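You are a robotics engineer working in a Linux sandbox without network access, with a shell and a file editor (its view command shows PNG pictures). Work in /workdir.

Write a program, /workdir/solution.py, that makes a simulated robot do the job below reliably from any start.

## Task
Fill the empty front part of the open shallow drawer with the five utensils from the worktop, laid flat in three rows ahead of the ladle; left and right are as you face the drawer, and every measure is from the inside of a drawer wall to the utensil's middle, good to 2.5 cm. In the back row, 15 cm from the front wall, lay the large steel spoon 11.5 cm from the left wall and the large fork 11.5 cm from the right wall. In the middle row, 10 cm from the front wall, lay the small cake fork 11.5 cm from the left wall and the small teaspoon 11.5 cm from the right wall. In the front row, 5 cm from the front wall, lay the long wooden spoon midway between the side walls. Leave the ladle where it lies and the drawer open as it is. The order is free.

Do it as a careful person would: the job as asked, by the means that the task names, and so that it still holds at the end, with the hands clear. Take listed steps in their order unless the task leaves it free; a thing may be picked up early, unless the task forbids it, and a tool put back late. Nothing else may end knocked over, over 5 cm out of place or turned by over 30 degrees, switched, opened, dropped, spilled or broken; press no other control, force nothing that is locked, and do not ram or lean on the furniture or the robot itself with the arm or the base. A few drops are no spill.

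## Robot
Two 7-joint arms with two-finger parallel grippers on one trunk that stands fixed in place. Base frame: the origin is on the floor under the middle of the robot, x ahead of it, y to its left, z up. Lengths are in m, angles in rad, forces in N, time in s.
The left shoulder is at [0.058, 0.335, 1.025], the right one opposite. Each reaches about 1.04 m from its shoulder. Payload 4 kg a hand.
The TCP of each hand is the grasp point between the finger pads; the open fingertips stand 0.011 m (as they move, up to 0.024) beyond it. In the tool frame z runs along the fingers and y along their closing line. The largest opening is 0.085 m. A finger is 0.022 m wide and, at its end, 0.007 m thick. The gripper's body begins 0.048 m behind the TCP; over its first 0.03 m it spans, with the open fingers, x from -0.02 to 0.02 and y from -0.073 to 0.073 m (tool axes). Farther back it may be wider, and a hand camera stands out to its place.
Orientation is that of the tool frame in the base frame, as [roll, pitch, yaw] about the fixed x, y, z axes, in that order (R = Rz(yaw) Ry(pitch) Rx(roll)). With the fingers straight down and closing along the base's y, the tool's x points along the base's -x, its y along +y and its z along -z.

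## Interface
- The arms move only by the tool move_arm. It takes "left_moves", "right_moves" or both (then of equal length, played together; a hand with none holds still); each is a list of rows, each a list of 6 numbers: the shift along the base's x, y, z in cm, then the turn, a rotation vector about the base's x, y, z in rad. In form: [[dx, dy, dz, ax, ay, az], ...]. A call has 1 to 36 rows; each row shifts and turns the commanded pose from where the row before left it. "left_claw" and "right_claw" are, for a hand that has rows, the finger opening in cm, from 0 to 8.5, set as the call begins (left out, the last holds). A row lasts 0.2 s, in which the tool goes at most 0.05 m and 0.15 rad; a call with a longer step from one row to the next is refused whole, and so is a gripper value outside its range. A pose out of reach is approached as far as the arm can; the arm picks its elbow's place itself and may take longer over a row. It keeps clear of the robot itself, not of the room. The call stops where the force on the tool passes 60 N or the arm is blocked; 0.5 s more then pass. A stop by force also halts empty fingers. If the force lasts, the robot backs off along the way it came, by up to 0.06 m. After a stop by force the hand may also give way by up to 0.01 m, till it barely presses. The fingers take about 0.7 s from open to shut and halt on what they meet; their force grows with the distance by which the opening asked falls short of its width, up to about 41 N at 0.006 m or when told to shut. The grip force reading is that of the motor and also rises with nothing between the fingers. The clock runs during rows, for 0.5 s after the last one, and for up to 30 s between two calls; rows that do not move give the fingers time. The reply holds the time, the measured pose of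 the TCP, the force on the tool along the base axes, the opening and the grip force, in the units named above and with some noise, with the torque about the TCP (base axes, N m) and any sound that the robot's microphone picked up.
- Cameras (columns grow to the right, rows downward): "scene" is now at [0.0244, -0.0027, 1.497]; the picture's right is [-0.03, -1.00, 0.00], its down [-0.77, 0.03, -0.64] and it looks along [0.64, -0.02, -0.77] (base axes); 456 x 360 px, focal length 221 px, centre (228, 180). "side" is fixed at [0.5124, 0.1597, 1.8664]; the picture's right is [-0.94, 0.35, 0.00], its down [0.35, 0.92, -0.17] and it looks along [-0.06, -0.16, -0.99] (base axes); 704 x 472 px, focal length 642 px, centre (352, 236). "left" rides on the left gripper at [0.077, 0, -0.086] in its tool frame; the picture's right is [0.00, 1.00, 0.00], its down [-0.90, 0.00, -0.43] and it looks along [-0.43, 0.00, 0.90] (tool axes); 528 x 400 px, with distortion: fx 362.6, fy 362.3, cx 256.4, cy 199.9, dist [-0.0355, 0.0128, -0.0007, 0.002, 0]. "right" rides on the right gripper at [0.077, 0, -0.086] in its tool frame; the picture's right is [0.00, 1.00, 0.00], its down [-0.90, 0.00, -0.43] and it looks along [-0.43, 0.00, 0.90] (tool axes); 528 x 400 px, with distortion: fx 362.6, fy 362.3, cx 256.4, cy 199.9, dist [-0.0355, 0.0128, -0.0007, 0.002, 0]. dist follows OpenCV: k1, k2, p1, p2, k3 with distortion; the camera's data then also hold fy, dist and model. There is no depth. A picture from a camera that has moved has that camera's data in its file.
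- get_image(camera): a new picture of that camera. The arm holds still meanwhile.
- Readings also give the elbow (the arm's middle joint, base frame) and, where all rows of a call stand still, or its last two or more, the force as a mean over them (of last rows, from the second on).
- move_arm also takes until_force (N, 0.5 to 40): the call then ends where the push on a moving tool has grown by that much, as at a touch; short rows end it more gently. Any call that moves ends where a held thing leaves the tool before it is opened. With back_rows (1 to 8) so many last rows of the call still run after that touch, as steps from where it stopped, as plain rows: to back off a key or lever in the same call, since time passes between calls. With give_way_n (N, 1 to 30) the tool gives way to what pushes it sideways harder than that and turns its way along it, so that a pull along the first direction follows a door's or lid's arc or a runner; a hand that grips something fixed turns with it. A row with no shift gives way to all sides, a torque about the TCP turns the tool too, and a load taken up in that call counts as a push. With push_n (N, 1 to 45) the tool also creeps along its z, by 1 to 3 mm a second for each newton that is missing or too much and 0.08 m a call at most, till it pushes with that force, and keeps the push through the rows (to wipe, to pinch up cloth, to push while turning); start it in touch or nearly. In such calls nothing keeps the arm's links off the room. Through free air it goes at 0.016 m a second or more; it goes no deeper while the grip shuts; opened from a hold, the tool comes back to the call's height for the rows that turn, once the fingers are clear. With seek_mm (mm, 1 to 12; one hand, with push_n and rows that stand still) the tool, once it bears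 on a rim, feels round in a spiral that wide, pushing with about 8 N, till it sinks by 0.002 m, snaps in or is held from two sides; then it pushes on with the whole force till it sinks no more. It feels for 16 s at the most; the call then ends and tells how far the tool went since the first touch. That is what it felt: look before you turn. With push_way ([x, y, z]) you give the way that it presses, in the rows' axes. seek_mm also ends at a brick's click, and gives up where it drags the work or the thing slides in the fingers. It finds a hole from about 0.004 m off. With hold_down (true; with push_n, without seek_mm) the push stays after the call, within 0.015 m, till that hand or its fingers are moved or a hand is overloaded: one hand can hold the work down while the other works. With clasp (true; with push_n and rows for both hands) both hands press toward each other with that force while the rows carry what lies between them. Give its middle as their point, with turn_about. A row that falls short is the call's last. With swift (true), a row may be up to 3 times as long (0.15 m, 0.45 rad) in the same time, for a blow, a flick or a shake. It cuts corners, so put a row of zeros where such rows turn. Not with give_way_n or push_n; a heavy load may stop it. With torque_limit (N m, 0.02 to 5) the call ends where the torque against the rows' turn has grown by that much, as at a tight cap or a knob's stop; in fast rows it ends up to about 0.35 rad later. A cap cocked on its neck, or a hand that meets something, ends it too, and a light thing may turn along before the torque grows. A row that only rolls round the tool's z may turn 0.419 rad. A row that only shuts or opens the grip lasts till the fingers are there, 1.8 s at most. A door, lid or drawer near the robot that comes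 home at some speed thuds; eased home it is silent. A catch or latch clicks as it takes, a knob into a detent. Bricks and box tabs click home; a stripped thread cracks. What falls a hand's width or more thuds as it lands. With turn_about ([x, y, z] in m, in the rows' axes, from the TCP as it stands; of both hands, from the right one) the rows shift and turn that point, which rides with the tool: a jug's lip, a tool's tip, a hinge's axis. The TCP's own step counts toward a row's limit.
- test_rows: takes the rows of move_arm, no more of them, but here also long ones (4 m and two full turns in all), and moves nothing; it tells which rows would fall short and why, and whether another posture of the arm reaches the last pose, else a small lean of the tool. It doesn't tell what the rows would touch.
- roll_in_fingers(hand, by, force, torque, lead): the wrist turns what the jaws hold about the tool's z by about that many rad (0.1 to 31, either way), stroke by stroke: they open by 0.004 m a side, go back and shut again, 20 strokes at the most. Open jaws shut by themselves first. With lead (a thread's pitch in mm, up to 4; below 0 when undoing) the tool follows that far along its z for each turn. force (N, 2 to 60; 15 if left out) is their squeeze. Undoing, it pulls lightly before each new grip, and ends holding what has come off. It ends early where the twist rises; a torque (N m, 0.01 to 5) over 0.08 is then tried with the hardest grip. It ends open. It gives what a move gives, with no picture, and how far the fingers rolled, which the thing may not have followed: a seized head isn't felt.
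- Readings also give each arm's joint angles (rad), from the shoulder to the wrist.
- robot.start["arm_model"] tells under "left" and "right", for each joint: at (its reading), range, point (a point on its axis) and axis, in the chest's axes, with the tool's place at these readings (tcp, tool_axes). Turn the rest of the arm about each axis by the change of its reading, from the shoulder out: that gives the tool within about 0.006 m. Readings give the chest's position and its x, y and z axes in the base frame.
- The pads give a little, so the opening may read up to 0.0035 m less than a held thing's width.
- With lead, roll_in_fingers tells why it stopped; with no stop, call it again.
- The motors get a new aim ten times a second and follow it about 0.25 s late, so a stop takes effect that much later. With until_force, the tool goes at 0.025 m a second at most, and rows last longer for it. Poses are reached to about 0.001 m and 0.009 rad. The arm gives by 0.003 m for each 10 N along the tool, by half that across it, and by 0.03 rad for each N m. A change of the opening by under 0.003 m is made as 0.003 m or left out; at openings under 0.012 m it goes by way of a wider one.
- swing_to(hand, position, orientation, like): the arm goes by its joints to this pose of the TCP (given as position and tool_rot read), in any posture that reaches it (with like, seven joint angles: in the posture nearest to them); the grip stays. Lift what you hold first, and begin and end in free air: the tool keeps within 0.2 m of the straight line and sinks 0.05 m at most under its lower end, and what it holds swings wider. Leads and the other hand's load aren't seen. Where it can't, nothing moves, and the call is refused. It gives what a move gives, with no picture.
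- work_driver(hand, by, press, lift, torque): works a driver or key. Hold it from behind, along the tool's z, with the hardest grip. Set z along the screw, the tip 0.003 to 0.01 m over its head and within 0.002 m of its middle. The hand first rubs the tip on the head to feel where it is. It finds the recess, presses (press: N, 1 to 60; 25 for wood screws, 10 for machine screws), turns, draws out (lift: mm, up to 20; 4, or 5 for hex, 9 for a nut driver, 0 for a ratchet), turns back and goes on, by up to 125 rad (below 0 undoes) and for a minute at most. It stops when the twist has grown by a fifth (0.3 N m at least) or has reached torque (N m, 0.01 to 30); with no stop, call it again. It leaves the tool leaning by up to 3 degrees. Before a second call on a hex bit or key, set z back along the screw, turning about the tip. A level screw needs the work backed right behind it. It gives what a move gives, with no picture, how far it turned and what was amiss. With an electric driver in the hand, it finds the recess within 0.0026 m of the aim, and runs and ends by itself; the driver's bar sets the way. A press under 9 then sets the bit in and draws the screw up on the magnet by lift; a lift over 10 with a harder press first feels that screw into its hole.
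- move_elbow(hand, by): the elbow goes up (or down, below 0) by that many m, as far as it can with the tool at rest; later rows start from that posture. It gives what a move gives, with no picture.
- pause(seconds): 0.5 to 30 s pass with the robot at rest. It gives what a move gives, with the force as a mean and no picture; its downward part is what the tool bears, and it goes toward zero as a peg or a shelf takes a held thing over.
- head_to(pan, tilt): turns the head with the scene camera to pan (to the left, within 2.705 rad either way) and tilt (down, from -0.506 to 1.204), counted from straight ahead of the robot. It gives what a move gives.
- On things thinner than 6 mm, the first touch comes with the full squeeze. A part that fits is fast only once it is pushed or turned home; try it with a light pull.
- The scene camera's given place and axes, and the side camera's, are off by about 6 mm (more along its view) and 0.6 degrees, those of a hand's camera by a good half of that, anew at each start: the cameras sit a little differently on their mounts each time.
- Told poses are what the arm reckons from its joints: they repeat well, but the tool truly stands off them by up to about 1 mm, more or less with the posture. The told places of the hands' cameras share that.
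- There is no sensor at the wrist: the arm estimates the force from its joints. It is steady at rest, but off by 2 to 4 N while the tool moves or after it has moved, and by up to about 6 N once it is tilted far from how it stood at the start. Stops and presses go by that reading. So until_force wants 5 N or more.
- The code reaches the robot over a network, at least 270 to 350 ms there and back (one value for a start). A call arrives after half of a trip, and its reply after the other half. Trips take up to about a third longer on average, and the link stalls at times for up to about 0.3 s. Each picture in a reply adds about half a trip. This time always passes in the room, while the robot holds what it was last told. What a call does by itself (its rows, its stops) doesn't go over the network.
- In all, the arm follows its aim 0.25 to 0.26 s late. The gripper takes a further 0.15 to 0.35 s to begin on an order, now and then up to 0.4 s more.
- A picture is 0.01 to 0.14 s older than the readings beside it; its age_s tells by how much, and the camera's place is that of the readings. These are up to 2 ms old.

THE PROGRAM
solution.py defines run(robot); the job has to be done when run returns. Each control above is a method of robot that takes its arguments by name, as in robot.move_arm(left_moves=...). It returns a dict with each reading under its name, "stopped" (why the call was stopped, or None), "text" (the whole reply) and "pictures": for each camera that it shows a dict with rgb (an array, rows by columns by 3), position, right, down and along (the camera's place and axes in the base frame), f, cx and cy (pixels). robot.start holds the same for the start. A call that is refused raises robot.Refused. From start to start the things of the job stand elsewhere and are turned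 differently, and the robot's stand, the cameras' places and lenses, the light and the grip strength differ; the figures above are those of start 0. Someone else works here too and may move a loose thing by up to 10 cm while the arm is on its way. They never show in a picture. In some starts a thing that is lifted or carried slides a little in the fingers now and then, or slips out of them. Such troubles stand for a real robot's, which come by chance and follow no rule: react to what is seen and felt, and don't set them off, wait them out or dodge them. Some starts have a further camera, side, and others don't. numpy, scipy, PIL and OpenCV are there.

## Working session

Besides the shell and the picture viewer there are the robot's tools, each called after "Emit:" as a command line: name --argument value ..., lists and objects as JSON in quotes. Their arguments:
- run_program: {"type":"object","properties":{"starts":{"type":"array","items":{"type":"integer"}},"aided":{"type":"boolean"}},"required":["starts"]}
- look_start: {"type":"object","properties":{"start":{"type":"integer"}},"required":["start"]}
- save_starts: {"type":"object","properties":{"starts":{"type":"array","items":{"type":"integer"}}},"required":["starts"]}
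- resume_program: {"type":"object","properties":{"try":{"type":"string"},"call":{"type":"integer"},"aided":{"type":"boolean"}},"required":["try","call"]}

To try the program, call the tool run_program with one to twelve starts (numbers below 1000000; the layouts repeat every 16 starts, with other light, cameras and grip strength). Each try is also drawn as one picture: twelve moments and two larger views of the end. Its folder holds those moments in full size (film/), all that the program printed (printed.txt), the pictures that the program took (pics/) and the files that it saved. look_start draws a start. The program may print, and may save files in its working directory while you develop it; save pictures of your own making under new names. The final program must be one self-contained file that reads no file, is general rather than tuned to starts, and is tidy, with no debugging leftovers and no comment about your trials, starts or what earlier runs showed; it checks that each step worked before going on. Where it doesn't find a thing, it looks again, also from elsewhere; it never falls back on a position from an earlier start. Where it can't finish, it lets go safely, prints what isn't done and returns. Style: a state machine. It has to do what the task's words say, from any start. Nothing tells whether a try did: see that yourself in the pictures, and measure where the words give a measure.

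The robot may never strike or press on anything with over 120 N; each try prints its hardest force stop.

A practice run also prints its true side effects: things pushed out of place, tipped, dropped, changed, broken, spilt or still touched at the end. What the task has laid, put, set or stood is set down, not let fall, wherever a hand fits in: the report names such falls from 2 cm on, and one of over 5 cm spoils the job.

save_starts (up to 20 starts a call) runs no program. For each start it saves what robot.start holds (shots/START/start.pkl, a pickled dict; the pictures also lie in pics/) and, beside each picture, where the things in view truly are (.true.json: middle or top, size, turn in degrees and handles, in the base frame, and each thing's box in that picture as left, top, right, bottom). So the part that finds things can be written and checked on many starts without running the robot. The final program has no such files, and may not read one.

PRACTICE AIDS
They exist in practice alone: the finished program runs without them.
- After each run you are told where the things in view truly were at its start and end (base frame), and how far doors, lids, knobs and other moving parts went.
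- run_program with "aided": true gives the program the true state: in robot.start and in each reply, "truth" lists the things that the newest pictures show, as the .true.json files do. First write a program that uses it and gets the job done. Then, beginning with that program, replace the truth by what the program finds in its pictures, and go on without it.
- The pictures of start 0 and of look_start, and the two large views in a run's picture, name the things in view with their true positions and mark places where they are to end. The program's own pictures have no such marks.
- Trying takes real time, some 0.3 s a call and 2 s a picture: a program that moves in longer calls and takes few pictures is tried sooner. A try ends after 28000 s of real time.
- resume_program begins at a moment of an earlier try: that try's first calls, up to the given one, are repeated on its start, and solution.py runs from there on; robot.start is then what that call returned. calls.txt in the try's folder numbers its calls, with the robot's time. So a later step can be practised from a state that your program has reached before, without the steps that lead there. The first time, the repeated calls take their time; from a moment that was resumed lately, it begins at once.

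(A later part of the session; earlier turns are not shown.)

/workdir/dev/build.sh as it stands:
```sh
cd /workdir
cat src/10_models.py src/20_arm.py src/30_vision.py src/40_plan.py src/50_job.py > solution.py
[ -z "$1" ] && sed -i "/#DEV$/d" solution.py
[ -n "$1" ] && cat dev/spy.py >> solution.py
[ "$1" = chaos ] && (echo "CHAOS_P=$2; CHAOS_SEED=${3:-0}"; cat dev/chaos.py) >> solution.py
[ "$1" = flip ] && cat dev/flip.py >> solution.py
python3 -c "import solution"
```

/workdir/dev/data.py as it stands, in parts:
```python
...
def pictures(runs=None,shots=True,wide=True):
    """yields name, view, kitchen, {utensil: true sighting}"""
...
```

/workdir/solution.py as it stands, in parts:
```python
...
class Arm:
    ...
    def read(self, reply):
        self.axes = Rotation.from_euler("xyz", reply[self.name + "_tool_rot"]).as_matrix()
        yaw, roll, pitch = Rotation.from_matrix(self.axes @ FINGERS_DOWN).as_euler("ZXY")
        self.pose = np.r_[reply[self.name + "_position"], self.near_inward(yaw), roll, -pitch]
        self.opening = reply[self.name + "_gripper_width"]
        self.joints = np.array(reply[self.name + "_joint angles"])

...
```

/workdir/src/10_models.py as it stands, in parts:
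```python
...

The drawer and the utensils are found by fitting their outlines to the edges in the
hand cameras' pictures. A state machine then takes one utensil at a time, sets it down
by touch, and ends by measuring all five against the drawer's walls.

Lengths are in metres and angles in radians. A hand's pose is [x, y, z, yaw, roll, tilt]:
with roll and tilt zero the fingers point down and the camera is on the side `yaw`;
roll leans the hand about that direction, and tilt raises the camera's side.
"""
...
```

```bash
cd /workdir && cat src/50_job.py
```

```text
# ---------------------------------------------------------------- the job


class State(Enum):
    FIND_DRAWER = auto()
    SURVEY = auto()
    CHOOSE = auto()
    APPROACH = auto()
    SLIDE = auto()
    FEEL = auto()
    GRIP = auto()
    TURN_OVER = auto()
    CARRY = auto()
    SET_DOWN = auto()
    CHECK = auto()
    SEARCH = auto()
    RECOVER = auto()
    INSPECT = auto()
    RESET_DRAWER = auto()
    FINISH = auto()


class Job:
    """Each state is the method of its name, and returns the state that comes next."""

    def __init__(self, robot):
        self.robot = robot
        self.troubles = (Blocked, Dropped, robot.Refused)
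        self.arms = [Arm(robot, "left"), Arm(robot, "right")]
        self.arm = None  # the one at work; the other is parked
        self.kitchen = None
        self.creep = 0.0  # how far the work has pushed the drawer in
        self.seen, self.glimpses = {}, {}
        self.fallen = set()  # these are to be set down by hand again, wherever they have landed
        self.upset = set()  # these may have turned over
        self.face_down = set()  # these among them have been felt to lie so
        self.tries = dict.fromkeys(UTENSILS, 0)
        self.failed_grips = {utensil: [] for utensil in UTENSILS}
        self.utensil = self.plan = None
        self.inspected = False
        self.resets = 0

    def run(self):
        state, in_a_row = State.FIND_DRAWER, 0
        for _ in range(MAX_STEPS):
            if state is State.FINISH or in_a_row >= MAX_TROUBLES:
                break
            try:
                state, in_a_row = getattr(self, state.name.lower())(), 0
            except self.troubles as trouble:
                print(f"{state.name}: {trouble}")
                state, in_a_row = State.RECOVER if self.kitchen else State.FIND_DRAWER, in_a_row + 1
                if isinstance(trouble, Dropped):
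                    self.note_slip()
        self.finish()

    # ------------------------------------------------------------ helpers

    def doubt(self, utensil):
        """Notes that it is no longer known which face of a steel utensil is up."""
        if utensil.steel:
            self.upset.add(utensil)
            self.face_down.discard(utensil)

    def note_slip(self):
        """A utensil that slips may turn over; from a height, so may those that it strikes."""
        self.doubt(self.utensil)
        if self.arm.pose[2] > self.kitchen.floor + FALL_HEIGHT:
            self.fallen.add(self.utensil)
            if self.kitchen.to_local(self.arm.pose[:3])[0] < self.kitchen.edge + 0.02:
                for other in self.others(self.utensil):
                    if self.kitchen.in_drawer(other.middle):
                        self.doubt(other.utensil)

    def use(self, arm):
        if self.arm not in (None, arm):
            self.rise()
            self.arm.park()
        self.arm = arm

    def nearer_arm(self, point):
        """The arm on the point's side, or the one at work if the point is near the middle."""
        return self.arms[0] if point[1] > -0.06 * self.arm.side else self.arms[1]

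    def rise(self):
        """Draws the hand back until it is well over the worktop."""
        height = self.kitchen.top + 0.08 - self.arm.pose[2] if self.kitchen else 0
        if height > 0.002:
            self.arm.move(drawn_back(self.arm.pose, height), exact=False)

    def view_of(self, point, distance, yaw=None):
        self.rise()
        self.arm.move(self.arm.viewing_pose(point, distance, yaw), opening=FULL_OPENING, exact=False)
        return self.arm.look()

    def drawer_view(self, kitchen, spread):
        """A view of the working arm's half of the drawer, with its front and side walls."""
        middle = kitchen.to_base([0.11, spread * self.arm.side, kitchen.floor])
        return self.view_of(middle, WIDE_VIEW_DISTANCE)

    def note(self, view, expected=None):
        """Notes the utensils that a view shows in full, or for the most part where they were
        expected, and returns them. A doubtful sighting does not overrule a better one."""
        noted = []
        for new in find_utensils(view, self.kitchen, self.upset):
            old = self.seen.get(new.utensil, new)
            confirms = (expected is not None and new.utensil is expected.utensil
                        and new.visible.mean() > 0.6 and new.shift_from(expected) < 0.03)
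            if new.utensil in noted or not (new.is_whole() or confirms):
                self.glimpses[new.utensil] = new
            elif new.shift_from(old) < 0.03 or new.score > min(old.score, SURE_SCORE):
                self.seen[new.utensil] = new
                noted.append(new.utensil)
        return noted

    def look_at(self, point, yaw=None, expected=None):
        """Looks from above; in the drawer, from where the walls and the worktop hide least."""
        u, v, z = self.kitchen.to_local(point)
        if self.kitchen.in_drawer(point):
            point = self.kitchen.to_base([np.clip(u, 0.06, 0.13), v, z])
        return self.note(self.view_of(point, VIEW_DISTANCE, yaw), expected)

    def is_found(self, utensil):
        return utensil in self.seen and self.seen[utensil].score > SURE_SCORE

    def sweep(self, places, wanted):
        """Looks at one place after the other, and in between wherever a part of a wanted
        utensil has shown, until all of them are found."""
        for place in places:
            for utensil in wanted:
                if utensil in self.glimpses and not self.is_found(utensil):
                    glimpse = self.glimpses.pop(utensil)
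                    self.use(self.nearer_arm(glimpse.middle))
                    self.look_at(glimpse.middle, expected=glimpse)
            if all(map(self.is_found, wanted)):
                break
            self.use(self.nearer_arm(place))
            self.look_at(place)

    def measure_drawer(self, arms):
        """Notes how far the drawer has crept on its runners, and what lies in it."""
        views = []
        for arm in arms:
            self.use(arm)
            views.append(self.drawer_view(self.kitchen, 0.06))
        creep = drawer_creep(views, self.kitchen)
        self.kitchen, self.creep = self.kitchen.pushed_in(creep), self.creep + creep
        for utensil, sighting in self.seen.items():
            if self.kitchen.in_drawer(sighting.middle):
                middle = sighting.middle + creep * heading(self.kitchen.yaw)
                self.seen[utensil] = replace(sighting, middle=middle)
        for view in views:
            self.note(view)

    def others(self, utensil):
        return [other for other in self.seen.values() if other.utensil is not utensil]

    def is_in_place(self, utensil, margin):
        return (utensil in self.seen and utensil not in self.fallen
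                and self.kitchen.misplacement(self.seen[utensil]) <= margin)

    def is_open(self, utensil):
        """Whether the utensil needs more work; less is asked after many tries."""
        share = self.tries[utensil] / MAX_TRIES
        if utensil in self.upset and share < 0.75:
            return True
        return share < 1 and not self.is_in_place(utensil, WELL_PLACED if share < 0.25 else TOLERANCE)

    def goal_is_free(self, utensil):
        return not any(self.is_open(other.utensil) and self.kitchen.in_the_way(other, utensil)
                       for other in self.others(utensil))

    def replan(self):
        utensil = self.utensil
        self.plan = make_plan(self.kitchen, self.arms, self.seen[utensil], self.others(utensil),
                              self.failed_grips[utensil], self.goal_is_free(utensil),
                              utensil in self.face_down)
        self.use(self.plan.arm)

    def descend_over(self, pose, opening):
        """Brings the hand from above the worktop's level to just over a pose."""
        over = drawn_back(pose, self.kitchen.top + 0.08 - pose[2])
        self.arm.move(over, drawn_back(pose, HOVER_HEIGHT), opening=opening)

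    def lower_and_release(self, place):
        """Sets the held utensil down by touch, and lifts the fingers off it."""
        arm = self.arm
        if not arm.press_on(place):
            raise Blocked("nothing was felt under the utensil")
        arm.nudge(PRESS_DEPTH + 0.001)
        arm.holding = False
        self.fallen.discard(self.utensil)
        arm.set_opening(arm.opening + RELEASE_GAP)
        arm.move(lifted(arm.pose, 0.008), drawn_back(arm.pose, HOVER_HEIGHT), exact=False)

    # ------------------------------------------------------------ states

    def find_drawer(self):
        """Finds the drawer from the head, then measures it with both hands; else looks anew."""
        for arm in self.arms:
            arm.park()
        self.arm = None
        for pan, tilt, spread in ((0.0, 0.95, 0.12), (0.25, 1.1, 0.17), (-0.25, 0.8, 0.07)):
            self.robot.head_to(pan=pan, tilt=tilt)
            guess = locate_kitchen(View(self.robot.get_image(camera="scene")["pictures"]["scene"]))
            views = []
            for arm in self.arms:
                self.use(arm)
                worktop = guess.to_base([guess.edge + 0.12, (spread + 0.04) * arm.side, guess.top])
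                pair = [self.drawer_view(guess, spread), self.view_of(worktop, VIEW_DISTANCE)]
                calibrate_camera(arm, pair)
                views += pair
            self.kitchen = fit_kitchen(views, guess)
            if self.kitchen:
                for view in views:
                    self.note(view)
                return State.SURVEY
            self.arm.park()
        return State.FINISH

    def survey(self):
        self.sweep([self.kitchen.to_base([self.kitchen.edge + 0.14, v, self.kitchen.top])
                    for v in (-0.06, 0.06, 0.28, -0.28)], UTENSILS)
        return State.CHOOSE

    def choose(self):
        """Tidies the drawer before bringing more; what was held last lies on top, and goes first."""
        def order(utensil):
            if utensil not in self.seen:
                return (2 if self.tries[utensil] > MAX_TRIES // 4 else -1,)
            if self.kitchen.in_drawer(self.seen[utensil].middle):
                return 0, utensil is not self.utensil, not self.goal_is_free(utensil)
            return (1,)

        if abs(self.creep) > DRAWER_TOLERANCE and self.resets < MAX_TROUBLES:
            return State.RESET_DRAWER
        open_jobs = list(filter(self.is_open, UTENSILS))
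        if not open_jobs:
            return State.FINISH if self.inspected else State.INSPECT
        self.utensil, self.inspected = min(open_jobs, key=order), False
        self.glimpses.clear()
        self.tries[self.utensil] += 1
        return State.APPROACH if self.utensil in self.seen else State.SEARCH

    def approach(self):
        """Looks at the utensil from above, then again from just over the grip, as it may be moved."""
        self.replan()
        expected = self.seen[self.utensil]
        if self.utensil not in self.look_at(expected.middle, self.plan.pick[3], expected):
            return State.SEARCH
        if not self.is_open(self.utensil):
            return State.CHOOSE
        sighting = self.seen[self.utensil]
        if not sighting.is_flat():
            return State.SLIDE
        if self.is_in_place(self.utensil, WELL_PLACED) and self.utensil not in self.face_down:
            return State.FEEL
        self.replan()
        plan = self.plan
        if plan.cost > AWKWARD:
            return State.SLIDE
        self.descend_over(plan.pick, plan.opening)
        nearby = follow_utensil(self.arm.look(), self.kitchen, sighting)
        if nearby is None:
            print(f"The {self.utensil.name} is not where it was seen.")
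            self.failed_grips[self.utensil].append(plan.distance)
            return State.CHOOSE if sighting.score > SURE_SCORE else State.SEARCH
        self.seen[self.utensil] = nearby
        point = nearby.point(plan.distance)
        angles = plan.pick[3:] + [wrap(nearby.yaw - sighting.yaw), 0, 0]
        self.plan = replace(plan, pick=touching_pose(point, angles, plan.opening))
        return State.GRIP

    def slide(self):
        """Slides a utensil that cannot be gripped as it lies; the fingertips also press it flat."""
        sighting = self.seen[self.utensil]
        way = plan_slide(self.kitchen, self.arms, sighting, self.others(self.utensil))
        if way is None:
            print(f"The {self.utensil.name} lies out of the hands' reach.")
            self.tries[self.utensil] = MAX_TRIES
            return State.CHOOSE
        arm, start, end = way
        self.use(arm)
        self.descend_over(start, 0.0)
        if arm.press_on(start):
            arm.nudge(PRESS_DEPTH / 2)
            arm.send(arm.rows_through(np.linspace(start, end, 13)))
            arm.move(lifted(arm.pose, 0.012), exact=False)
            moved = sighting.middle + (end - start)[:3]
            self.seen[self.utensil] = replace(sighting, middle=moved, score=0.0)
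        self.failed_grips[self.utensil].clear()
        if self.kitchen.in_drawer(sighting.middle):
            self.measure_drawer([arm])
        return State.CHOOSE

    def feel(self):
        """Touches the neck and the head, which lies lower only if the utensil is face up."""
        utensil, sighting = self.utensil, self.seen[self.utensil]
        distances = np.array([0.11, 0.31]) * utensil.length
        points = [sighting.point(distance) for distance in distances]
        _, arm, poses = way_to_touch(self.kitchen, self.arms, points, FEELING_ANGLES)
        self.use(arm)
        self.descend_over(poses[0], 0.0)
        heights = []
        for pose in poses:
            arm.move(lifted(pose, 0.015))
            if not arm.press_on(pose):
                raise Blocked("nothing was felt under the fingers")
            heights.append(arm.pose[2])
            arm.move(lifted(pose, 0.015))
        self.look_at(sighting.middle)
        neck, head = np.interp(distances, *utensil.profile.T[::2])
        self.HEIGHTS = [heights[0] - heights[1], 0.65 * (neck - head)]  #DEV
        if self.seen[utensil].shift_from(sighting) > 0.012:
            print(f"The {utensil.name} has moved.")
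        elif heights[0] - heights[1] > 0.65 * (neck - head):
            self.upset.remove(utensil)
        else:
            print(f"The {utensil.name} lies face down.")
            self.face_down.add(utensil)
        return State.CHOOSE

    def grip(self):
        """Shuts the fingers on the surface; the opening tells whether they hold the utensil."""
        arm, plan = self.arm, self.plan
        arm.move(drawn_back(plan.pick, 0.016))
        if arm.press_on(plan.pick):
            if abs(plan.pick[4]) > 0.01:
                # The fingers close in the rolled plane, so the lower one has to follow the surface.
                arm.nudge((plan.width - plan.opening) / 2 * abs(np.sin(plan.pick[4])))
            if arm.squeeze(plan.width):
                arm.holding = True
                arm.move(lifted(plan.pick, 0.012), drawn_back(plan.pick, TRAVEL_HEIGHT), exact=False)
                turning = self.utensil in self.face_down and plan.offers_handle()
                return State.TURN_OVER if turning else State.CARRY
            arm.nudge(PRESS_DEPTH + 0.002)
            arm.set_opening(plan.opening)
        print(f"The grip on the {self.utensil.name} failed.")
        self.doubt(self.utensil)
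        self.failed_grips[self.utensil].append(plan.distance)
        if self.kitchen.in_drawer(self.seen[self.utensil].middle):
            self.measure_drawer([arm])
        return State.CHOOSE

    def turn_over(self):
        """The other hand takes the utensil by its handle, turns it face up and hands it back."""
        arm, plan = self.arm, self.plan
        helper = next(other for other in self.arms if other is not arm)
        below, offer, taking = turning_poses(self.kitchen, plan, self.utensil, helper)
        self.doubt(self.utensil)
        arm.move(route(self.kitchen, plan, self.utensil, below) + [offer])
        try:
            helper.move(advanced(taking, -0.07), taking, opening=0.075)
            if not helper.squeeze(HANDLE_THICKNESS):
                raise Blocked("the other hand missed the handle")
            arm.holding = False
            arm.set_opening(FULL_OPENING)
            helper.twist(-np.pi)
            arm.move(advanced(offer, HEAD_DROP))
            arm.holding = arm.squeeze(plan.width)
            if not arm.holding:
                helper.move(lifted(helper.pose, -TURNING_HEIGHT / 2))
                raise Dropped("the utensil was not handed back")
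        finally:
            helper.set_opening(0.03)
            helper.move(advanced(helper.pose, -0.07), exact=False)
            helper.park()
        self.plan = replace(plan, pick=below)
        return State.CARRY

    def carry(self):
        self.arm.move(route(self.kitchen, self.plan, self.utensil, self.plan.place))
        return State.SET_DOWN

    def set_down(self):
        self.lower_and_release(self.plan.place)
        self.failed_grips[self.utensil].clear()
        return State.CHECK

    def check(self):
        del self.seen[self.utensil]
        self.look_at(self.plan.goal)
        return State.CHOOSE if self.utensil in self.seen else State.SEARCH

    def search(self):
        """Looks for a lost utensil in the drawer and on the worktop, nearest to its last place first."""
        kitchen = self.kitchen
        last = self.seen.pop(self.utensil).middle if self.utensil in self.seen else self.arm.pose[:3]
        shift = 0.03 * (self.tries[self.utensil] % 3 - 1)
        places = [kitchen.to_base([0.11, v + shift, kitchen.floor]) for v in (-0.12, 0.0, 0.12)]
        places += [kitchen.to_base([kitchen.edge + u, v + shift, kitchen.top])
                   for u in (0.1, 0.2) for v in (-0.33, -0.2, -0.07, 0.07, 0.2, 0.33)]
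        self.sweep(sorted(places, key=lambda place: np.linalg.norm((place - last)[:2])), [self.utensil])
        if self.utensil not in self.seen:
            self.tries[self.utensil] += MAX_TRIES // 4
        return State.CHOOSE

    def recover(self):
        """After a slip or a stop: puts back what is still held, and looks what has moved."""
        spot = self.arm.pose[:3]
        self.rise()
        if self.arm.holding:
            self.descend_over(self.plan.pick, None)
            self.lower_and_release(self.plan.pick)
            spot = self.plan.pick[:3]
        if self.utensil in self.seen:
            self.seen[self.utensil] = replace(self.seen[self.utensil], middle=spot, score=0.0)
        self.measure_drawer([self.arm])
        return State.CHOOSE if self.utensil is None or self.is_found(self.utensil) else State.SEARCH

    def inspect(self):
        """Measures the drawer and everything in it anew."""
        self.seen = {utensil: sighting for utensil, sighting in self.seen.items()
                     if not self.kitchen.in_drawer(sighting.middle)}
        self.measure_drawer(sorted(self.arms, key=lambda arm: arm is not self.arm))
        self.inspected = True
        return State.CHOOSE

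    def reset_drawer(self):
        """Takes the drawer by the top of its front, and brings it back to where it stood."""
        arm, kitchen = self.arm, self.kitchen
        self.resets, self.inspected = self.resets + 1, False
        rim = kitchen.to_base([-FRONT_THICKNESS / 2, 0.12 * arm.side, kitchen.floor + FRONT_HEIGHT])
        pose = np.r_[rim, arm.inward + kitchen.yaw, 0, 0]
        self.descend_over(pose, FRONT_THICKNESS + 0.025)
        arm.move(pose)
        if arm.squeeze(FRONT_THICKNESS):
            back = pose - np.r_[self.creep * heading(kitchen.yaw), 0, 0, 0]
            arm.send(arm.rows_through(np.linspace(pose, back, 9)))
        arm.set_opening(FRONT_THICKNESS + 0.025)
        self.measure_drawer([arm])
        return State.CHOOSE

    def finish(self):
        """Sets down what is still held, takes the hand away and tells how things stand."""
        if self.arm and self.arm.holding:
            with suppress(*self.troubles):
                height = self.arm.pose[2] - self.kitchen.floor
                self.lower_and_release(lifted(self.arm.pose, 0.02 - height))
        if self.arm:
            with suppress(*self.troubles):
                self.rise()
                self.arm.park()
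        missing = [utensil.name for utensil in UTENSILS if not self.is_in_place(utensil, TOLERANCE)]
        for utensil in self.upset:
            print(f"The {utensil.name} may not lie face up.")
        if abs(self.creep) > DRAWER_TOLERANCE:
            print(f"The drawer stands {abs(self.creep) * 100:.0f} cm off where it was.")
        print("Not laid in place: " + ", ".join(missing) if missing else "All five utensils are laid.")


def run(robot):
    Job(robot).run()
```

```bash
cd /workdir && python3 - <<'E'
p='src/10_models.py'
s=open(p).read()
old=s[s.index('The drawer and the utensils are found'):s.index('Lengths are in metres')]
new='''The drawer and the utensils are found by fitting their outlines to the edges in the
hand cameras' pictures. A state machine then takes one utensil at a time, sets it down
by touch, and ends by measuring all five against the drawer's walls. A utensil that has
slipped is sought, laid anew, felt for which face is up and, if need be, turned over with
both hands. A drawer that the work has pushed along its runners is brought back.

'''
open(p,'w').write(s.replace(old,new))
E
sh dev/build.sh && awk 'length>105{print FILENAME": "FNR": "length}' solution.py; grep -n "DEV\|HEIGHTS\|open(\|pickle\|truth\|imwrite" solution.py; python3 -m pyflakes solution.py 2>&1 | head
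python3 - <<'E'
import ast,re,collections
src=open('/workdir/solution.py').read()
t=ast.parse(src)
names=set()
for n in ast.walk(t):
    if isinstance(n,(ast.FunctionDef,ast.ClassDef)): names.add(n.name)
    if isinstance(n,ast.Name) and isinstance(n.ctx,ast.Store): names.add(n.id)
    if isinstance(n,ast.Attribute) and isinstance(n.ctx,ast.Store): names.add(n.attr)
    if isinstance(n,ast.alias): names.add((n.asname or n.name))
    if isinstance(n,ast.arg): names.add(n.arg)
for n in sorted(names):
    c=len(re.findall(r'\b'+re.escape(n)+r'\b',src))
    if c<2: print(n,c)
E
wc -l solution.py; cp -r src /tmp/src_v031
```

```text
1189:    def is_open(self, utensil):
1197:        return not any(self.is_open(other.utensil) and self.kitchen.in_the_way(other, utensil)
1278:        if not self.is_open(self.utensil):
python3.13: No module named pyflakes
approach 1
carry 1
check 1
choose 1
feel 1
find_drawer 1
inspect 1
recover 1
reset_drawer 1
search 1
set_down 1
survey 1
turn_over 1
1479 solution.py
```

Emit:
run_program --starts '[400,401,402,403,404,405,406,407,408,409,410,411]' --aided false

```text
start 400: the program ran to its end; ended at 804 s after 320 calls; force stops 0; side effects: none; picture: runs/031_start400/film.png
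truly, at the start (base frame, m): spoon middle [0.549, 0.116, 0.905], turned -90.0 degrees; pan unit drawer top [0.493, 0.001, 0.764], turned -90.0 degrees; fork middle [0.643, 0.142, 0.905], turned -90.0 degrees; cake fork middle [0.559, -0.132, 0.905], turned -90.0 degrees; teaspoon middle [0.63, -0.121, 0.905], turned -90.0 degrees; wooden spoon middle [0.71, 0.0, 0.908], turned -90.0 degrees; dishwasher power button middle [0.494, -0.303, 0.818], slid to -0.0 (shut 0.0, open 0.004); utensil drawer middle [0.45, 0.001, 0.784], slid to 0.26 (shut 0.0, open 0.384); dishwasher dial middle [0.485, -0.402, 0.818], turned to 0.0 degrees (shut 0.0, open 120.0)
truly, at the end (base frame, m): spoon middle [0.408, 0.113, 0.769], turned -91.0 degrees; pan unit drawer top [0.493, 0.001, 0.764], turned -90.0 degrees; fork middle [0.405, -0.11, 0.769], turned -91.0 degrees; cake fork middle [0.361, 0.111, 0.769], turned -89.0 degrees; teaspoon middle [0.351, -0.11, 0.769], turned -87.0 degrees; wooden spoon middle [0.305, 0.003, 0.772], turned -91.0 degrees; cooker oven dial middle [0.122, 0.582, 0.842], turned to -0.0 degrees (shut 0.0, open 260.0); dishwasher dial middle [0.485, -0.402, 0.818], turned to 0.0 degrees (shut 0.0, open 120.0); cooker front right knob middle [0.007, 0.582, 0.842], turned to 180.0 degrees (shut 180.0, open 0.0)
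truly, parts that move: dishwasher power button slides from 0 (shut) to 4 (open) mm: -0 at the start, -0 to -0 on the way, -0 at the end; utensil drawer slides from 0 (shut) to 384 (open) mm: 260 at the start, 259.9 to 260 on the way, 259.9 at the end; dishwasher dial turns from 0 (shut) to 120 (open) degrees: 0 at the start, 0 to 0 on the way, 0 at the end; cooker front right knob turns from 180 (shut) to 0 (open) degrees: 180 at the start, 180 to 180 on the way, 180 at the end; cooker oven dial turns from 0 (shut) to 260 (open) degrees: -0 at the start, -0 to -0 on the way, -0 at the end; foil drawer slides from 0 (shut) to 384 (open) mm: 0 at the start, 0 to 0 on the way, 0 at the end; kettle lid turns from 0 (shut) to 82 (open) degrees: -0 at the start, -0 to -0 on the way, -0 at the end
The fork is not where it was seen.
SET_DOWN: the utensil slipped out of the fingers
CARRY: the utensil slipped out of the fingers
All five utensils are laid.

start 401: the program ran to its end; ended at 284 s after 134 calls; force stops 0; side effects: none; picture: runs/031_start401/film.png
truly, at the start (base frame, m): spoon middle [0.616, 0.179, 0.905], turned -90.0 degrees; pan unit drawer top [0.543, -0.049, 0.764], turned -90.0 degrees; fork middle [0.685, 0.15, 0.905], turned -90.0 degrees; cake fork middle [0.6, -0.17, 0.905], turned -90.0 degrees; teaspoon middle [0.7, -0.11, 0.905], turned -90.0 degrees; wooden spoon middle [0.756, -0.08, 0.908], turned -90.0 degrees; dishwasher power button middle [0.544, -0.353, 0.818], slid to -0.0 (shut 0.0, open 0.004); ladle middle [0.543, -0.114, 0.801], turned -90.0 degrees; dishwasher dial middle [0.535, -0.452, 0.818], turned to 0.0 degrees (shut 0.0, open 120.0); utensil drawer middle [0.5, -0.049, 0.784], slid to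 0.26 (shut 0.0, open 0.384)
truly, at the end (base frame, m): spoon middle [0.454, 0.064, 0.769], turned -91.0 degrees; pan unit drawer top [0.543, -0.049, 0.764], turned -90.0 degrees; fork middle [0.454, -0.158, 0.769], turned -90.0 degrees; cake fork middle [0.407, 0.06, 0.769], turned -91.0 degrees; teaspoon middle [0.406, -0.162, 0.769], turned -92.0 degrees; wooden spoon middle [0.357, -0.049, 0.772], turned -91.0 degrees; cooker oven dial middle [0.172, 0.532, 0.842], turned to -0.0 degrees (shut 0.0, open 260.0); cooker front right knob middle [0.057, 0.532, 0.842], turned to 180.0 degrees (shut 180.0, open 0.0); dishwasher dial middle [0.535, -0.452, 0.818], turned to 0.0 degrees (shut 0.0, open 120.0)
truly, parts that move: dishwasher power button slides from 0 (shut) to 4 (open) mm: -0 at the start, -0 to -0 on the way, -0 at the end; dishwasher dial turns from 0 (shut) to 120 (open) degrees: 0 at the start, 0 to 0 on the way, 0 at the end; utensil drawer slides from 0 (shut) to 384 (open) mm: 260 at the start, 260 to 260 on the way, 260 at the end; cooker oven dial turns from 0 (shut) to 260 (open) degrees: -0 at the start, -0 to -0 on the way, -0 at the end; cooker front right knob turns from 180 (shut) to 0 (open) degrees: 180 at the start, 180 to 180 on the way, 180 at the end; foil drawer slides from 0 (shut) to 384 (open) mm: 0 at the start, 0 to 0 on the way, 0 at the end
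All five utensils are laid.

start 402: the program ran to its end; ended at 386 s after 186 calls; force stops 0; side effects: none; picture: runs/031_start402/film.png
truly, at the start (base frame, m): spoon middle [0.555, 0.256, 0.905], turned -90.0 degrees; pan unit drawer top [0.493, 0.001, 0.764], turned -90.0 degrees; fork middle [0.653, 0.213, 0.905], turned -90.0 degrees; cake fork middle [0.559, -0.037, 0.905], turned -90.0 degrees; teaspoon middle [0.648, -0.063, 0.905], turned -90.0 degrees; wooden spoon middle [0.716, 0.066, 0.908], turned -90.0 degrees; utensil drawer middle [0.45, 0.001, 0.784], slid to 0.26 (shut 0.0, open 0.384); dishwasher power button middle [0.494, -0.303, 0.818], slid to -0.0 (shut 0.0, open 0.004)
truly, at the end (base frame, m): spoon middle [0.406, 0.114, 0.769], turned -89.0 degrees; pan unit drawer top [0.494, 0.001, 0.764], turned -90.0 degrees; fork middle [0.404, -0.115, 0.769], turned -90.0 degrees; cake fork middle [0.353, 0.109, 0.769], turned -90.0 degrees; teaspoon middle [0.354, -0.111, 0.769], turned -89.0 degrees; wooden spoon middle [0.305, 0.001, 0.772], turned -89.0 degrees; cooker oven dial middle [0.122, 0.582, 0.842], turned to -0.0 degrees (shut 0.0, open 260.0); dishwasher dial middle [0.485, -0.402, 0.818], turned to 0.0 degrees (shut 0.0, open 120.0); cooker front right knob middle [0.007, 0.582, 0.842], turned to 180.0 degrees (shut 180.0, open 0.0)
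truly, parts that move: utensil drawer slides from 0 (shut) to 384 (open) mm: 260 at the start, 259.2 to 260 on the way, 259.2 at the end; dishwasher power button slides from 0 (shut) to 4 (open) mm: -0 at the start, -0 to -0 on the way, -0 at the end; cooker front right knob turns from 180 (shut) to 0 (open) degrees: 180 at the start, 180 to 180 on the way, 180 at the end; dishwasher dial turns from 0 (shut) to 120 (open) degrees: 0 at the start, 0 to 0 on the way, 0 at the end; cooker oven dial turns from 0 (shut) to 260 (open) degrees: -0 at the start, -0 to -0 on the way, -0 at the end; foil drawer slides from 0 (shut) to 384 (open) mm: 0 at the start, 0 to 0 on the way, 0 at the end
CARRY: the utensil slipped out of the fingers
CARRY: the utensil slipped out of the fingers
The wooden spoon is not where it was seen.
All five utensils are laid.

start 403: the program ran to its end; ended at 948 s after 399 calls; force stops 0; side effects: none; picture: runs/031_start403/film.png
truly, at the start (base frame, m): spoon middle [0.549, 0.155, 0.905], turned -90.0 degrees; pan unit drawer top [0.493, 0.001, 0.764], turned -90.0 degrees; fork middle [0.625, 0.145, 0.905], turned -90.0 degrees; cake fork middle [0.532, -0.115, 0.905], turned -90.0 degrees; teaspoon middle [0.643, -0.091, 0.905], turned -90.0 degrees; wooden spoon middle [0.715, 0.015, 0.908], turned -90.0 degrees; dishwasher power button middle [0.494, -0.303, 0.818], slid to -0.0 (shut 0.0, open 0.004); dishwasher dial middle [0.485, -0.402, 0.818], turned to 0.0 degrees (shut 0.0, open 120.0); utensil drawer middle [0.45, 0.001, 0.784], slid to 0.26 (shut 0.0, open 0.384)
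truly, at the end (base frame, m): spoon middle [0.41, 0.115, 0.769], turned -90.0 degrees; pan unit drawer top [0.495, 0.001, 0.764], turned -90.0 degrees; fork middle [0.41, -0.109, 0.769], turned -91.0 degrees; cake fork middle [0.358, 0.112, 0.769], turned -90.0 degrees; teaspoon middle [0.363, -0.113, 0.769], turned -96.0 degrees; wooden spoon middle [0.312, 0.003, 0.772], turned -90.0 degrees; cooker oven dial middle [0.122, 0.582, 0.842], turned to -0.0 degrees (shut 0.0, open 260.0); dishwasher dial middle [0.485, -0.402, 0.818], turned to 0.0 degrees (shut 0.0, open 120.0)
truly, parts that move: dishwasher power button slides from 0 (shut) to 4 (open) mm: -0 at the start, -0 to -0 on the way, -0 at the end; dishwasher dial turns from 0 (shut) to 120 (open) degrees: 0 at the start, 0 to 0 on the way, 0 at the end; utensil drawer slides from 0 (shut) to 384 (open) mm: 260 at the start, 257.9 to 260.1 on the way, 257.9 at the end; cooker oven dial turns from 0 (shut) to 260 (open) degrees: -0 at the start, -0 to -0 on the way, -0 at the end; foil drawer slides from 0 (shut) to 384 (open) mm: 0 at the start, 0 to 0 on the way, 0 at the end; kettle lid turns from 0 (shut) to 82 (open) degrees: -0 at the start, -0 to -0 on the way, -0 at the end
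The spoon is not where it was seen.
CARRY: the utensil slipped out of the fingers
The cake fork lies face down.
CARRY: the utensil slipped out of the fingers
All five utensils are laid.

start 404: the program ran to its end; ended at 296 s after 137 calls; force stops 0; side effects: none; picture: runs/031_start404/film.png
truly, at the start (base frame, m): spoon middle [0.598, 0.138, 0.905], turned -90.0 degrees; pan unit drawer top [0.543, 0.001, 0.764], turned -90.0 degrees; fork middle [0.687, 0.205, 0.905], turned -90.0 degrees; cake fork middle [0.592, -0.069, 0.905], turned -90.0 degrees; teaspoon middle [0.694, -0.075, 0.905], turned -90.0 degrees; wooden spoon middle [0.749, 0.066, 0.908], turned -90.0 degrees; dishwasher power button middle [0.544, -0.303, 0.818], slid to -0.0 (shut 0.0, open 0.004); ladle middle [0.543, -0.092, 0.801], turned -90.0 degrees; dishwasher dial middle [0.535, -0.402, 0.818], turned to 0.0 degrees (shut 0.0, open 120.0); utensil drawer middle [0.5, 0.001, 0.784], slid to 0.26 (shut 0.0, open 0.384)
truly, at the end (base frame, m): spoon middle [0.455, 0.115, 0.769], turned -90.0 degrees; pan unit drawer top [0.543, 0.001, 0.764], turned -90.0 degrees; fork middle [0.457, -0.111, 0.769], turned -90.0 degrees; cake fork middle [0.407, 0.112, 0.769], turned -90.0 degrees; teaspoon middle [0.408, -0.111, 0.769], turned -91.0 degrees; wooden spoon middle [0.357, 0.002, 0.772], turned -90.0 degrees; cooker oven dial middle [0.172, 0.582, 0.842], turned to -0.0 degrees (shut 0.0, open 260.0); dishwasher dial middle [0.535, -0.402, 0.818], turned to 0.0 degrees (shut 0.0, open 120.0)
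truly, parts that move: dishwasher power button slides from 0 (shut) to 4 (open) mm: -0 at the start, -0 to -0 on the way, -0 at the end; dishwasher dial turns from 0 (shut) to 120 (open) degrees: 0 at the start, 0 to 0 on the way, 0 at the end; utensil drawer slides from 0 (shut) to 384 (open) mm: 260 at the start, 260 to 260 on the way, 260 at the end; cooker oven dial turns from 0 (shut) to 260 (open) degrees: -0 at the start, -0 to -0 on the way, -0 at the end; cooker front right knob turns from 180 (shut) to 0 (open) degrees: 180 at the start, 180 to 180 on the way, 180 at the end; foil drawer slides from 0 (shut) to 384 (open) mm: 0 at the start, 0 to 0 on the way, 0 at the end
All five utensils are laid.

start 405: the program ran to its end; ended at 300 s after 138 calls; force stops 0; side effects: none; picture: runs/031_start405/film.png
truly, at the start (base frame, m): spoon middle [0.553, 0.18, 0.905], turned -90.0 degrees; pan unit drawer top [0.493, -0.048, 0.764], turned -90.0 degrees; fork middle [0.624, 0.115, 0.905], turned -90.0 degrees; cake fork middle [0.55, -0.17, 0.905], turned -90.0 degrees; teaspoon middle [0.627, -0.219, 0.905], turned -90.0 degrees; wooden spoon middle [0.682, -0.031, 0.908], turned -90.0 degrees; dishwasher power button middle [0.494, -0.353, 0.818], slid to -0.0 (shut 0.0, open 0.004); utensil drawer middle [0.45, -0.048, 0.784], slid to 0.26 (shut 0.0, open 0.384); dishwasher dial middle [0.485, -0.452, 0.818], turned to 0.0 degrees (shut 0.0, open 120.0)
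truly, at the end (base frame, m): spoon middle [0.407, 0.063, 0.769], turned -91.0 degrees; pan unit drawer top [0.493, -0.048, 0.764], turned -90.0 degrees; fork middle [0.407, -0.158, 0.769], turned -90.0 degrees; cake fork middle [0.357, 0.061, 0.769], turned -90.0 degrees; teaspoon middle [0.356, -0.162, 0.769], turned -89.0 degrees; wooden spoon middle [0.307, -0.048, 0.772], turned -90.0 degrees; cooker oven dial middle [0.122, 0.532, 0.842], turned to -0.0 degrees (shut 0.0, open 260.0); dishwasher dial middle [0.485, -0.452, 0.818], turned to 0.0 degrees (shut 0.0, open 120.0); cooker front right knob middle [0.007, 0.532, 0.842], turned to 180.0 degrees (shut 180.0, open 0.0)
truly, parts that move: dishwasher power button slides from 0 (shut) to 4 (open) mm: -0 at the start, -0 to -0 on the way, -0 at the end; utensil drawer slides from 0 (shut) to 384 (open) mm: 260 at the start, 260 to 260 on the way, 260 at the end; dishwasher dial turns from 0 (shut) to 120 (open) degrees: 0 at the start, 0 to 0 on the way, 0 at the end; cooker oven dial turns from 0 (shut) to 260 (open) degrees: -0 at the start, -0 to -0 on the way, -0 at the end; foil drawer slides from 0 (shut) to 384 (open) mm: 0 at the start, 0 to 0 on the way, 0 at the end; cooker front right knob turns from 180 (shut) to 0 (open) degrees: 180 at the start, 180 to 180 on the way, 180 at the end
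The spoon is not where it was seen.
All five utensils are laid.

start 406: the program ran to its end; ended at 2505 s after 947 calls; force stops 0; side effects: none; picture: runs/031_start406/film.png
truly, at the start (base frame, m): spoon middle [0.498, 0.2, 0.905], turned -90.0 degrees; pan unit drawer top [0.443, -0.048, 0.764], turned -90.0 degrees; fork middle [0.56, 0.134, 0.905], turned -90.0 degrees; cake fork middle [0.48, -0.122, 0.905], turned -90.0 degrees; teaspoon middle [0.579, -0.113, 0.905], turned -90.0 degrees; wooden spoon middle [0.63, 0.002, 0.908], turned -90.0 degrees; dishwasher power button middle [0.444, -0.353, 0.818], slid to -0.0 (shut 0.0, open 0.004); utensil drawer middle [0.4, -0.048, 0.784], slid to 0.26 (shut 0.0, open 0.384); dishwasher dial middle [0.435, -0.452, 0.818], turned to 0.0 degrees (shut 0.0, open 120.0)
truly, at the end (base frame, m): spoon middle [0.351, 0.064, 0.769], turned -92.0 degrees; pan unit drawer top [0.436, -0.048, 0.764], turned -90.0 degrees; fork middle [0.455, -0.158, 0.769], turned -85.0 degrees; cake fork middle [0.299, 0.06, 0.769], turned -89.0 degrees; teaspoon middle [0.3, -0.161, 0.769], turned -90.0 degrees; wooden spoon middle [0.255, -0.045, 0.772], turned -89.0 degrees; dishwasher dial middle [0.435, -0.452, 0.818], turned to 0.0 degrees (shut 0.0, open 120.0); cooker front right knob middle [-0.043, 0.532, 0.842], turned to 180.0 degrees (shut 180.0, open 0.0)
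truly, parts that move: dishwasher power button slides from 0 (shut) to 4 (open) mm: -0 at the start, -0 to -0 on the way, -0 at the end; utensil drawer slides from 0 (shut) to 384 (open) mm: 260 at the start, 227.5 to 268 on the way, 266.9 at the end; dishwasher dial turns from 0 (shut) to 120 (open) degrees: 0 at the start, 0 to 0 on the way, 0 at the end; cooker front right knob turns from 180 (shut) to 0 (open) degrees: 180 at the start, 180 to 180 on the way, 180 at the end; foil drawer slides from 0 (shut) to 384 (open) mm: 0 at the start, 0 to 0 on the way, 0 at the end; kettle lid turns from 0 (shut) to 82 (open) degrees: -0 at the start, -0 to -0 on the way, -0 at the end
SET_DOWN: the utensil slipped out of the fingers
The fork lies face down.
CARRY: the utensil slipped out of the fingers
The fork may not lie face up.
Not laid in place: fork

start 407: the program ran to its end; ended at 373 s after 175 calls; force stops 0; side effects: none; picture: runs/031_start407/film.png
truly, at the start (base frame, m): spoon middle [0.536, 0.278, 0.905], turned -90.0 degrees; pan unit drawer top [0.493, 0.051, 0.764], turned -90.0 degrees; fork middle [0.616, 0.28, 0.905], turned -90.0 degrees; cake fork middle [0.55, -0.07, 0.905], turned -90.0 degrees; teaspoon middle [0.622, -0.088, 0.905], turned -90.0 degrees; wooden spoon middle [0.715, 0.057, 0.908], turned -90.0 degrees; dishwasher power button middle [0.494, -0.253, 0.818], slid to -0.0 (shut 0.0, open 0.004); utensil drawer middle [0.45, 0.051, 0.784], slid to 0.26 (shut 0.0, open 0.384); dishwasher dial middle [0.485, -0.352, 0.818], turned to 0.0 degrees (shut 0.0, open 120.0)
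truly, at the end (base frame, m): spoon middle [0.409, 0.157, 0.769], turned -91.0 degrees; pan unit drawer top [0.493, 0.051, 0.764], turned -90.0 degrees; fork middle [0.408, -0.06, 0.769], turned -91.0 degrees; cake fork middle [0.354, 0.155, 0.769], turned -90.0 degrees; teaspoon middle [0.353, -0.063, 0.769], turned -92.0 degrees; wooden spoon middle [0.308, 0.053, 0.772], turned -90.0 degrees; dishwasher dial middle [0.485, -0.352, 0.818], turned to 0.0 degrees (shut 0.0, open 120.0)
truly, parts that move: dishwasher power button slides from 0 (shut) to 4 (open) mm: -0 at the start, -0 to -0 on the way, -0 at the end; utensil drawer slides from 0 (shut) to 384 (open) mm: 260 at the start, 260 to 260 on the way, 260 at the end; dishwasher dial turns from 0 (shut) to 120 (open) degrees: 0 at the start, 0 to 0 on the way, 0 at the end; cooker front right knob turns from 180 (shut) to 0 (open) degrees: 180 at the start, 180 to 180 on the way, 180 at the end; foil drawer slides from 0 (shut) to 384 (open) mm: 0 at the start, 0 to 0 on the way, 0 at the end
The spoon is not where it was seen.
GRIP: the utensil slipped out of the fingers
SET_DOWN: the utensil slipped out of the fingers
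All five utensils are laid.

start 408: the program ran to its end; ended at 534 s after 250 calls; force stops 0; side effects: none; picture: runs/031_start408/film.png
truly, at the start (base frame, m): spoon middle [0.569, 0.092, 0.905], turned -90.0 degrees; pan unit drawer top [0.493, -0.049, 0.764], turned -90.0 degrees; fork middle [0.612, 0.155, 0.905], turned -90.0 degrees; cake fork middle [0.581, -0.145, 0.905], turned -90.0 degrees; teaspoon middle [0.63, -0.171, 0.905], turned -90.0 degrees; wooden spoon middle [0.683, -0.056, 0.908], turned -90.0 degrees; utensil drawer middle [0.45, -0.049, 0.784], slid to 0.26 (shut 0.0, open 0.384); ladle middle [0.493, -0.013, 0.801], turned -90.0 degrees; dishwasher power button middle [0.494, -0.353, 0.818], slid to -0.0 (shut 0.0, open 0.004)
truly, at the end (base frame, m): spoon middle [0.409, 0.061, 0.769], turned -91.0 degrees; pan unit drawer top [0.498, -0.049, 0.764], turned -90.0 degrees; fork middle [0.412, -0.165, 0.769], turned -90.0 degrees; cake fork middle [0.357, 0.06, 0.769], turned -89.0 degrees; teaspoon middle [0.364, -0.164, 0.769], turned -90.0 degrees; wooden spoon middle [0.314, -0.048, 0.772], turned -90.0 degrees; cooker oven dial middle [0.122, 0.532, 0.842], turned to 0.0 degrees (shut 0.0, open 260.0); dishwasher dial middle [0.485, -0.452, 0.818], turned to 0.0 degrees (shut 0.0, open 120.0)
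truly, parts that move: utensil drawer slides from 0 (shut) to 384 (open) mm: 260 at the start, 254.6 to 260 on the way, 254.6 at the end; dishwasher power button slides from 0 (shut) to 4 (open) mm: -0 at the start, -0 to -0 on the way, -0 at the end; cooker front right knob turns from 180 (shut) to 0 (open) degrees: 180 at the start, 180 to 180 on the way, 180 at the end; dishwasher dial turns from 0 (shut) to 120 (open) degrees: 0 at the start, 0 to 0 on the way, 0 at the end; cooker oven dial turns from 0 (shut) to 260 (open) degrees: 0 at the start, 0 to 0 on the way, 0 at the end; foil drawer slides from 0 (shut) to 384 (open) mm: 0 at the start, 0 to 0 on the way, 0 at the end
CARRY: the utensil slipped out of the fingers
CARRY: the utensil slipped out of the fingers
GRIP: the utensil slipped out of the fingers
SET_DOWN: the utensil slipped out of the fingers
SET_DOWN: the utensil slipped out of the fingers
RECOVER: stopped in row 3 (right hand): the held thing left the tool; the commanded pose is now the measured one
All five utensils are laid.

start 409: the program ran to its end; ended at 441 s after 234 calls; force stops 0; side effects: teaspoon tipped; picture: runs/031_start409/film.png
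truly, at the start (base frame, m): spoon middle [0.513, 0.224, 0.905], turned -90.0 degrees; pan unit drawer top [0.443, 0.001, 0.764], turned -90.0 degrees; fork middle [0.561, 0.261, 0.905], turned -90.0 degrees; cake fork middle [0.508, -0.095, 0.905], turned -90.0 degrees; teaspoon middle [0.581, -0.049, 0.905], turned -90.0 degrees; wooden spoon middle [0.648, -0.019, 0.908], turned -90.0 degrees; ladle middle [0.443, 0.06, 0.801], turned -90.0 degrees; utensil drawer middle [0.4, 0.001, 0.784], slid to 0.26 (shut 0.0, open 0.384); dishwasher dial middle [0.435, -0.402, 0.818], turned to 0.0 degrees (shut 0.0, open 120.0); kitchen roll middle [0.85, -0.03, 1.026], turned -90.0 degrees; kitchen roll stand middle [0.85, -0.03, 1.072], turned -90.0 degrees
truly, at the end (base frame, m): spoon middle [0.356, 0.12, 0.768], turned -90.0 degrees; pan unit drawer top [0.444, 0.001, 0.764], turned -90.0 degrees; fork middle [0.361, -0.11, 0.769], turned -88.0 degrees; cake fork middle [0.305, 0.111, 0.769], turned -93.0 degrees; teaspoon middle [0.31, -0.115, 0.768], turned -94.0 degrees; wooden spoon middle [0.259, 0.001, 0.772], turned -90.0 degrees; dishwasher dial middle [0.435, -0.402, 0.818], turned to 0.0 degrees (shut 0.0, open 120.0); cooker oven dial middle [0.072, 0.582, 0.842], turned to -0.0 degrees (shut 0.0, open 260.0); cooker front right knob middle [-0.043, 0.582, 0.842], turned to 180.0 degrees (shut 180.0, open 0.0)
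truly, parts that move: utensil drawer slides from 0 (shut) to 384 (open) mm: 260 at the start, 258.6 to 260 on the way, 258.6 at the end; dishwasher dial turns from 0 (shut) to 120 (open) degrees: 0 at the start, 0 to 0 on the way, 0 at the end; cooker oven dial turns from 0 (shut) to 260 (open) degrees: -0 at the start, -0 to -0 on the way, -0 at the end; cooker front right knob turns from 180 (shut) to 0 (open) degrees: 180 at the start, 180 to 180 on the way, 180 at the end; foil drawer slides from 0 (shut) to 384 (open) mm: 0 at the start, 0 to 0 on the way, 0 at the end; dishwasher power button slides from 0 (shut) to 4 (open) mm: -0 at the start, -0 to -0 on the way, -0 at the end
SET_DOWN: the utensil slipped out of the fingers
CARRY: the utensil slipped out of the fingers
GRIP: the utensil slipped out of the fingers
CARRY: the utensil slipped out of the fingers
All five utensils are laid.

start 410: the program ran to its end; ended at 449 s after 232 calls; force stops 0; side effects: none; picture: runs/031_start410/film.png
truly, at the start (base frame, m): spoon middle [0.587, 0.12, 0.905], turned -90.0 degrees; pan unit drawer top [0.543, 0.001, 0.764], turned -90.0 degrees; fork middle [0.673, 0.094, 0.905], turned -90.0 degrees; cake fork middle [0.602, -0.164, 0.905], turned -90.0 degrees; teaspoon middle [0.671, -0.176, 0.905], turned -90.0 degrees; wooden spoon middle [0.748, -0.053, 0.908], turned -90.0 degrees; utensil drawer middle [0.5, 0.001, 0.784], slid to 0.26 (shut 0.0, open 0.384); dishwasher power button middle [0.544, -0.303, 0.818], slid to -0.0 (shut 0.0, open 0.004)
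truly, at the end (base frame, m): spoon middle [0.457, 0.113, 0.769], turned -91.0 degrees; pan unit drawer top [0.543, 0.001, 0.764], turned -90.0 degrees; fork middle [0.456, -0.112, 0.769], turned -91.0 degrees; cake fork middle [0.409, 0.111, 0.769], turned -91.0 degrees; teaspoon middle [0.407, -0.112, 0.769], turned -91.0 degrees; wooden spoon middle [0.358, 0.004, 0.772], turned -91.0 degrees; cooker oven dial middle [0.172, 0.582, 0.842], turned to -0.0 degrees (shut 0.0, open 260.0); cooker front right knob middle [0.057, 0.582, 0.842], turned to 180.0 degrees (shut 180.0, open 0.0); dishwasher dial middle [0.535, -0.402, 0.818], turned to 0.0 degrees (shut 0.0, open 120.0)
truly, parts that move: utensil drawer slides from 0 (shut) to 384 (open) mm: 260 at the start, 260 to 260 on the way, 260 at the end; dishwasher power button slides from 0 (shut) to 4 (open) mm: -0 at the start, -0 to -0 on the way, -0 at the end; cooker oven dial turns from 0 (shut) to 260 (open) degrees: -0 at the start, -0 to -0 on the way, -0 at the end; cooker front right knob turns from 180 (shut) to 0 (open) degrees: 180 at the start, 180 to 180 on the way, 180 at the end; dishwasher dial turns from 0 (shut) to 120 (open) degrees: 0 at the start, 0 to 0 on the way, 0 at the end; foil drawer slides from 0 (shut) to 384 (open) mm: 0 at the start, 0 to 0 on the way, 0 at the end
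The spoon is not where it was seen.
The spoon is not where it was seen.
The spoon is not where it was seen.
The spoon is not where it was seen.
The spoon is not where it was seen.
The spoon is not where it was seen.
The spoon is not where it was seen.
The spoon is not where it was seen.
The spoon is not where it was seen.
The spoon is not where it was seen.
The spoon is not where it was seen.
The spoon is not where it was seen.
The spoon is not where it was seen.
The spoon is not where it was seen.
The spoon is not where it was seen.
The spoon is not where it was seen.
The wooden spoon is not where it was seen.
All five utensils are laid.

start 411: the program ran to its end; ended at 475 s after 225 calls; force stops 0; side effects: none; picture: runs/031_start411/film.png
truly, at the start (base frame, m): spoon middle [0.533, 0.105, 0.905], turned -90.0 degrees; pan unit drawer top [0.493, 0.002, 0.764], turned -90.0 degrees; fork middle [0.634, 0.12, 0.905], turned -90.0 degrees; cake fork middle [0.55, -0.12, 0.905], turned -90.0 degrees; teaspoon middle [0.63, -0.12, 0.905], turned -90.0 degrees; wooden spoon middle [0.684, -0.072, 0.908], turned -90.0 degrees; utensil drawer middle [0.45, 0.002, 0.784], slid to 0.26 (shut 0.0, open 0.384); ladle middle [0.493, 0.037, 0.801], turned -90.0 degrees; dishwasher power button middle [0.494, -0.303, 0.818], slid to -0.0 (shut 0.0, open 0.004)
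truly, at the end (base frame, m): spoon middle [0.404, 0.114, 0.769], turned -89.0 degrees; pan unit drawer top [0.494, 0.002, 0.764], turned -90.0 degrees; fork middle [0.406, -0.114, 0.769], turned -91.0 degrees; cake fork middle [0.357, 0.112, 0.769], turned -90.0 degrees; teaspoon middle [0.356, -0.111, 0.769], turned -90.0 degrees; wooden spoon middle [0.308, 0.005, 0.772], turned -90.0 degrees; cooker oven dial middle [0.122, 0.582, 0.842], turned to -0.0 degrees (shut 0.0, open 260.0); dishwasher dial middle [0.485, -0.402, 0.818], turned to 0.0 degrees (shut 0.0, open 120.0); cooker front right knob middle [0.007, 0.582, 0.842], turned to 180.0 degrees (shut 180.0, open 0.0)
truly, parts that move: utensil drawer slides from 0 (shut) to 384 (open) mm: 260 at the start, 258.7 to 260 on the way, 258.7 at the end; dishwasher power button slides from 0 (shut) to 4 (open) mm: -0 at the start, -0 to -0 on the way, -0 at the end; cooker oven dial turns from 0 (shut) to 260 (open) degrees: -0 at the start, -0 to -0 on the way, -0 at the end; dishwasher dial turns from 0 (shut) to 120 (open) degrees: 0 at the start, 0 to 0 on the way, 0 at the end; foil drawer slides from 0 (shut) to 384 (open) mm: 0 at the start, 0 to 0 on the way, 0 at the end; cooker front right knob turns from 180 (shut) to 0 (open) degrees: 180 at the start, 180 to 180 on the way, 180 at the end
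CARRY: the utensil slipped out of the fingers
CARRY: the utensil slipped out of the fingers
SET_DOWN: the utensil slipped out of the fingers
All five utensils are laid.
```

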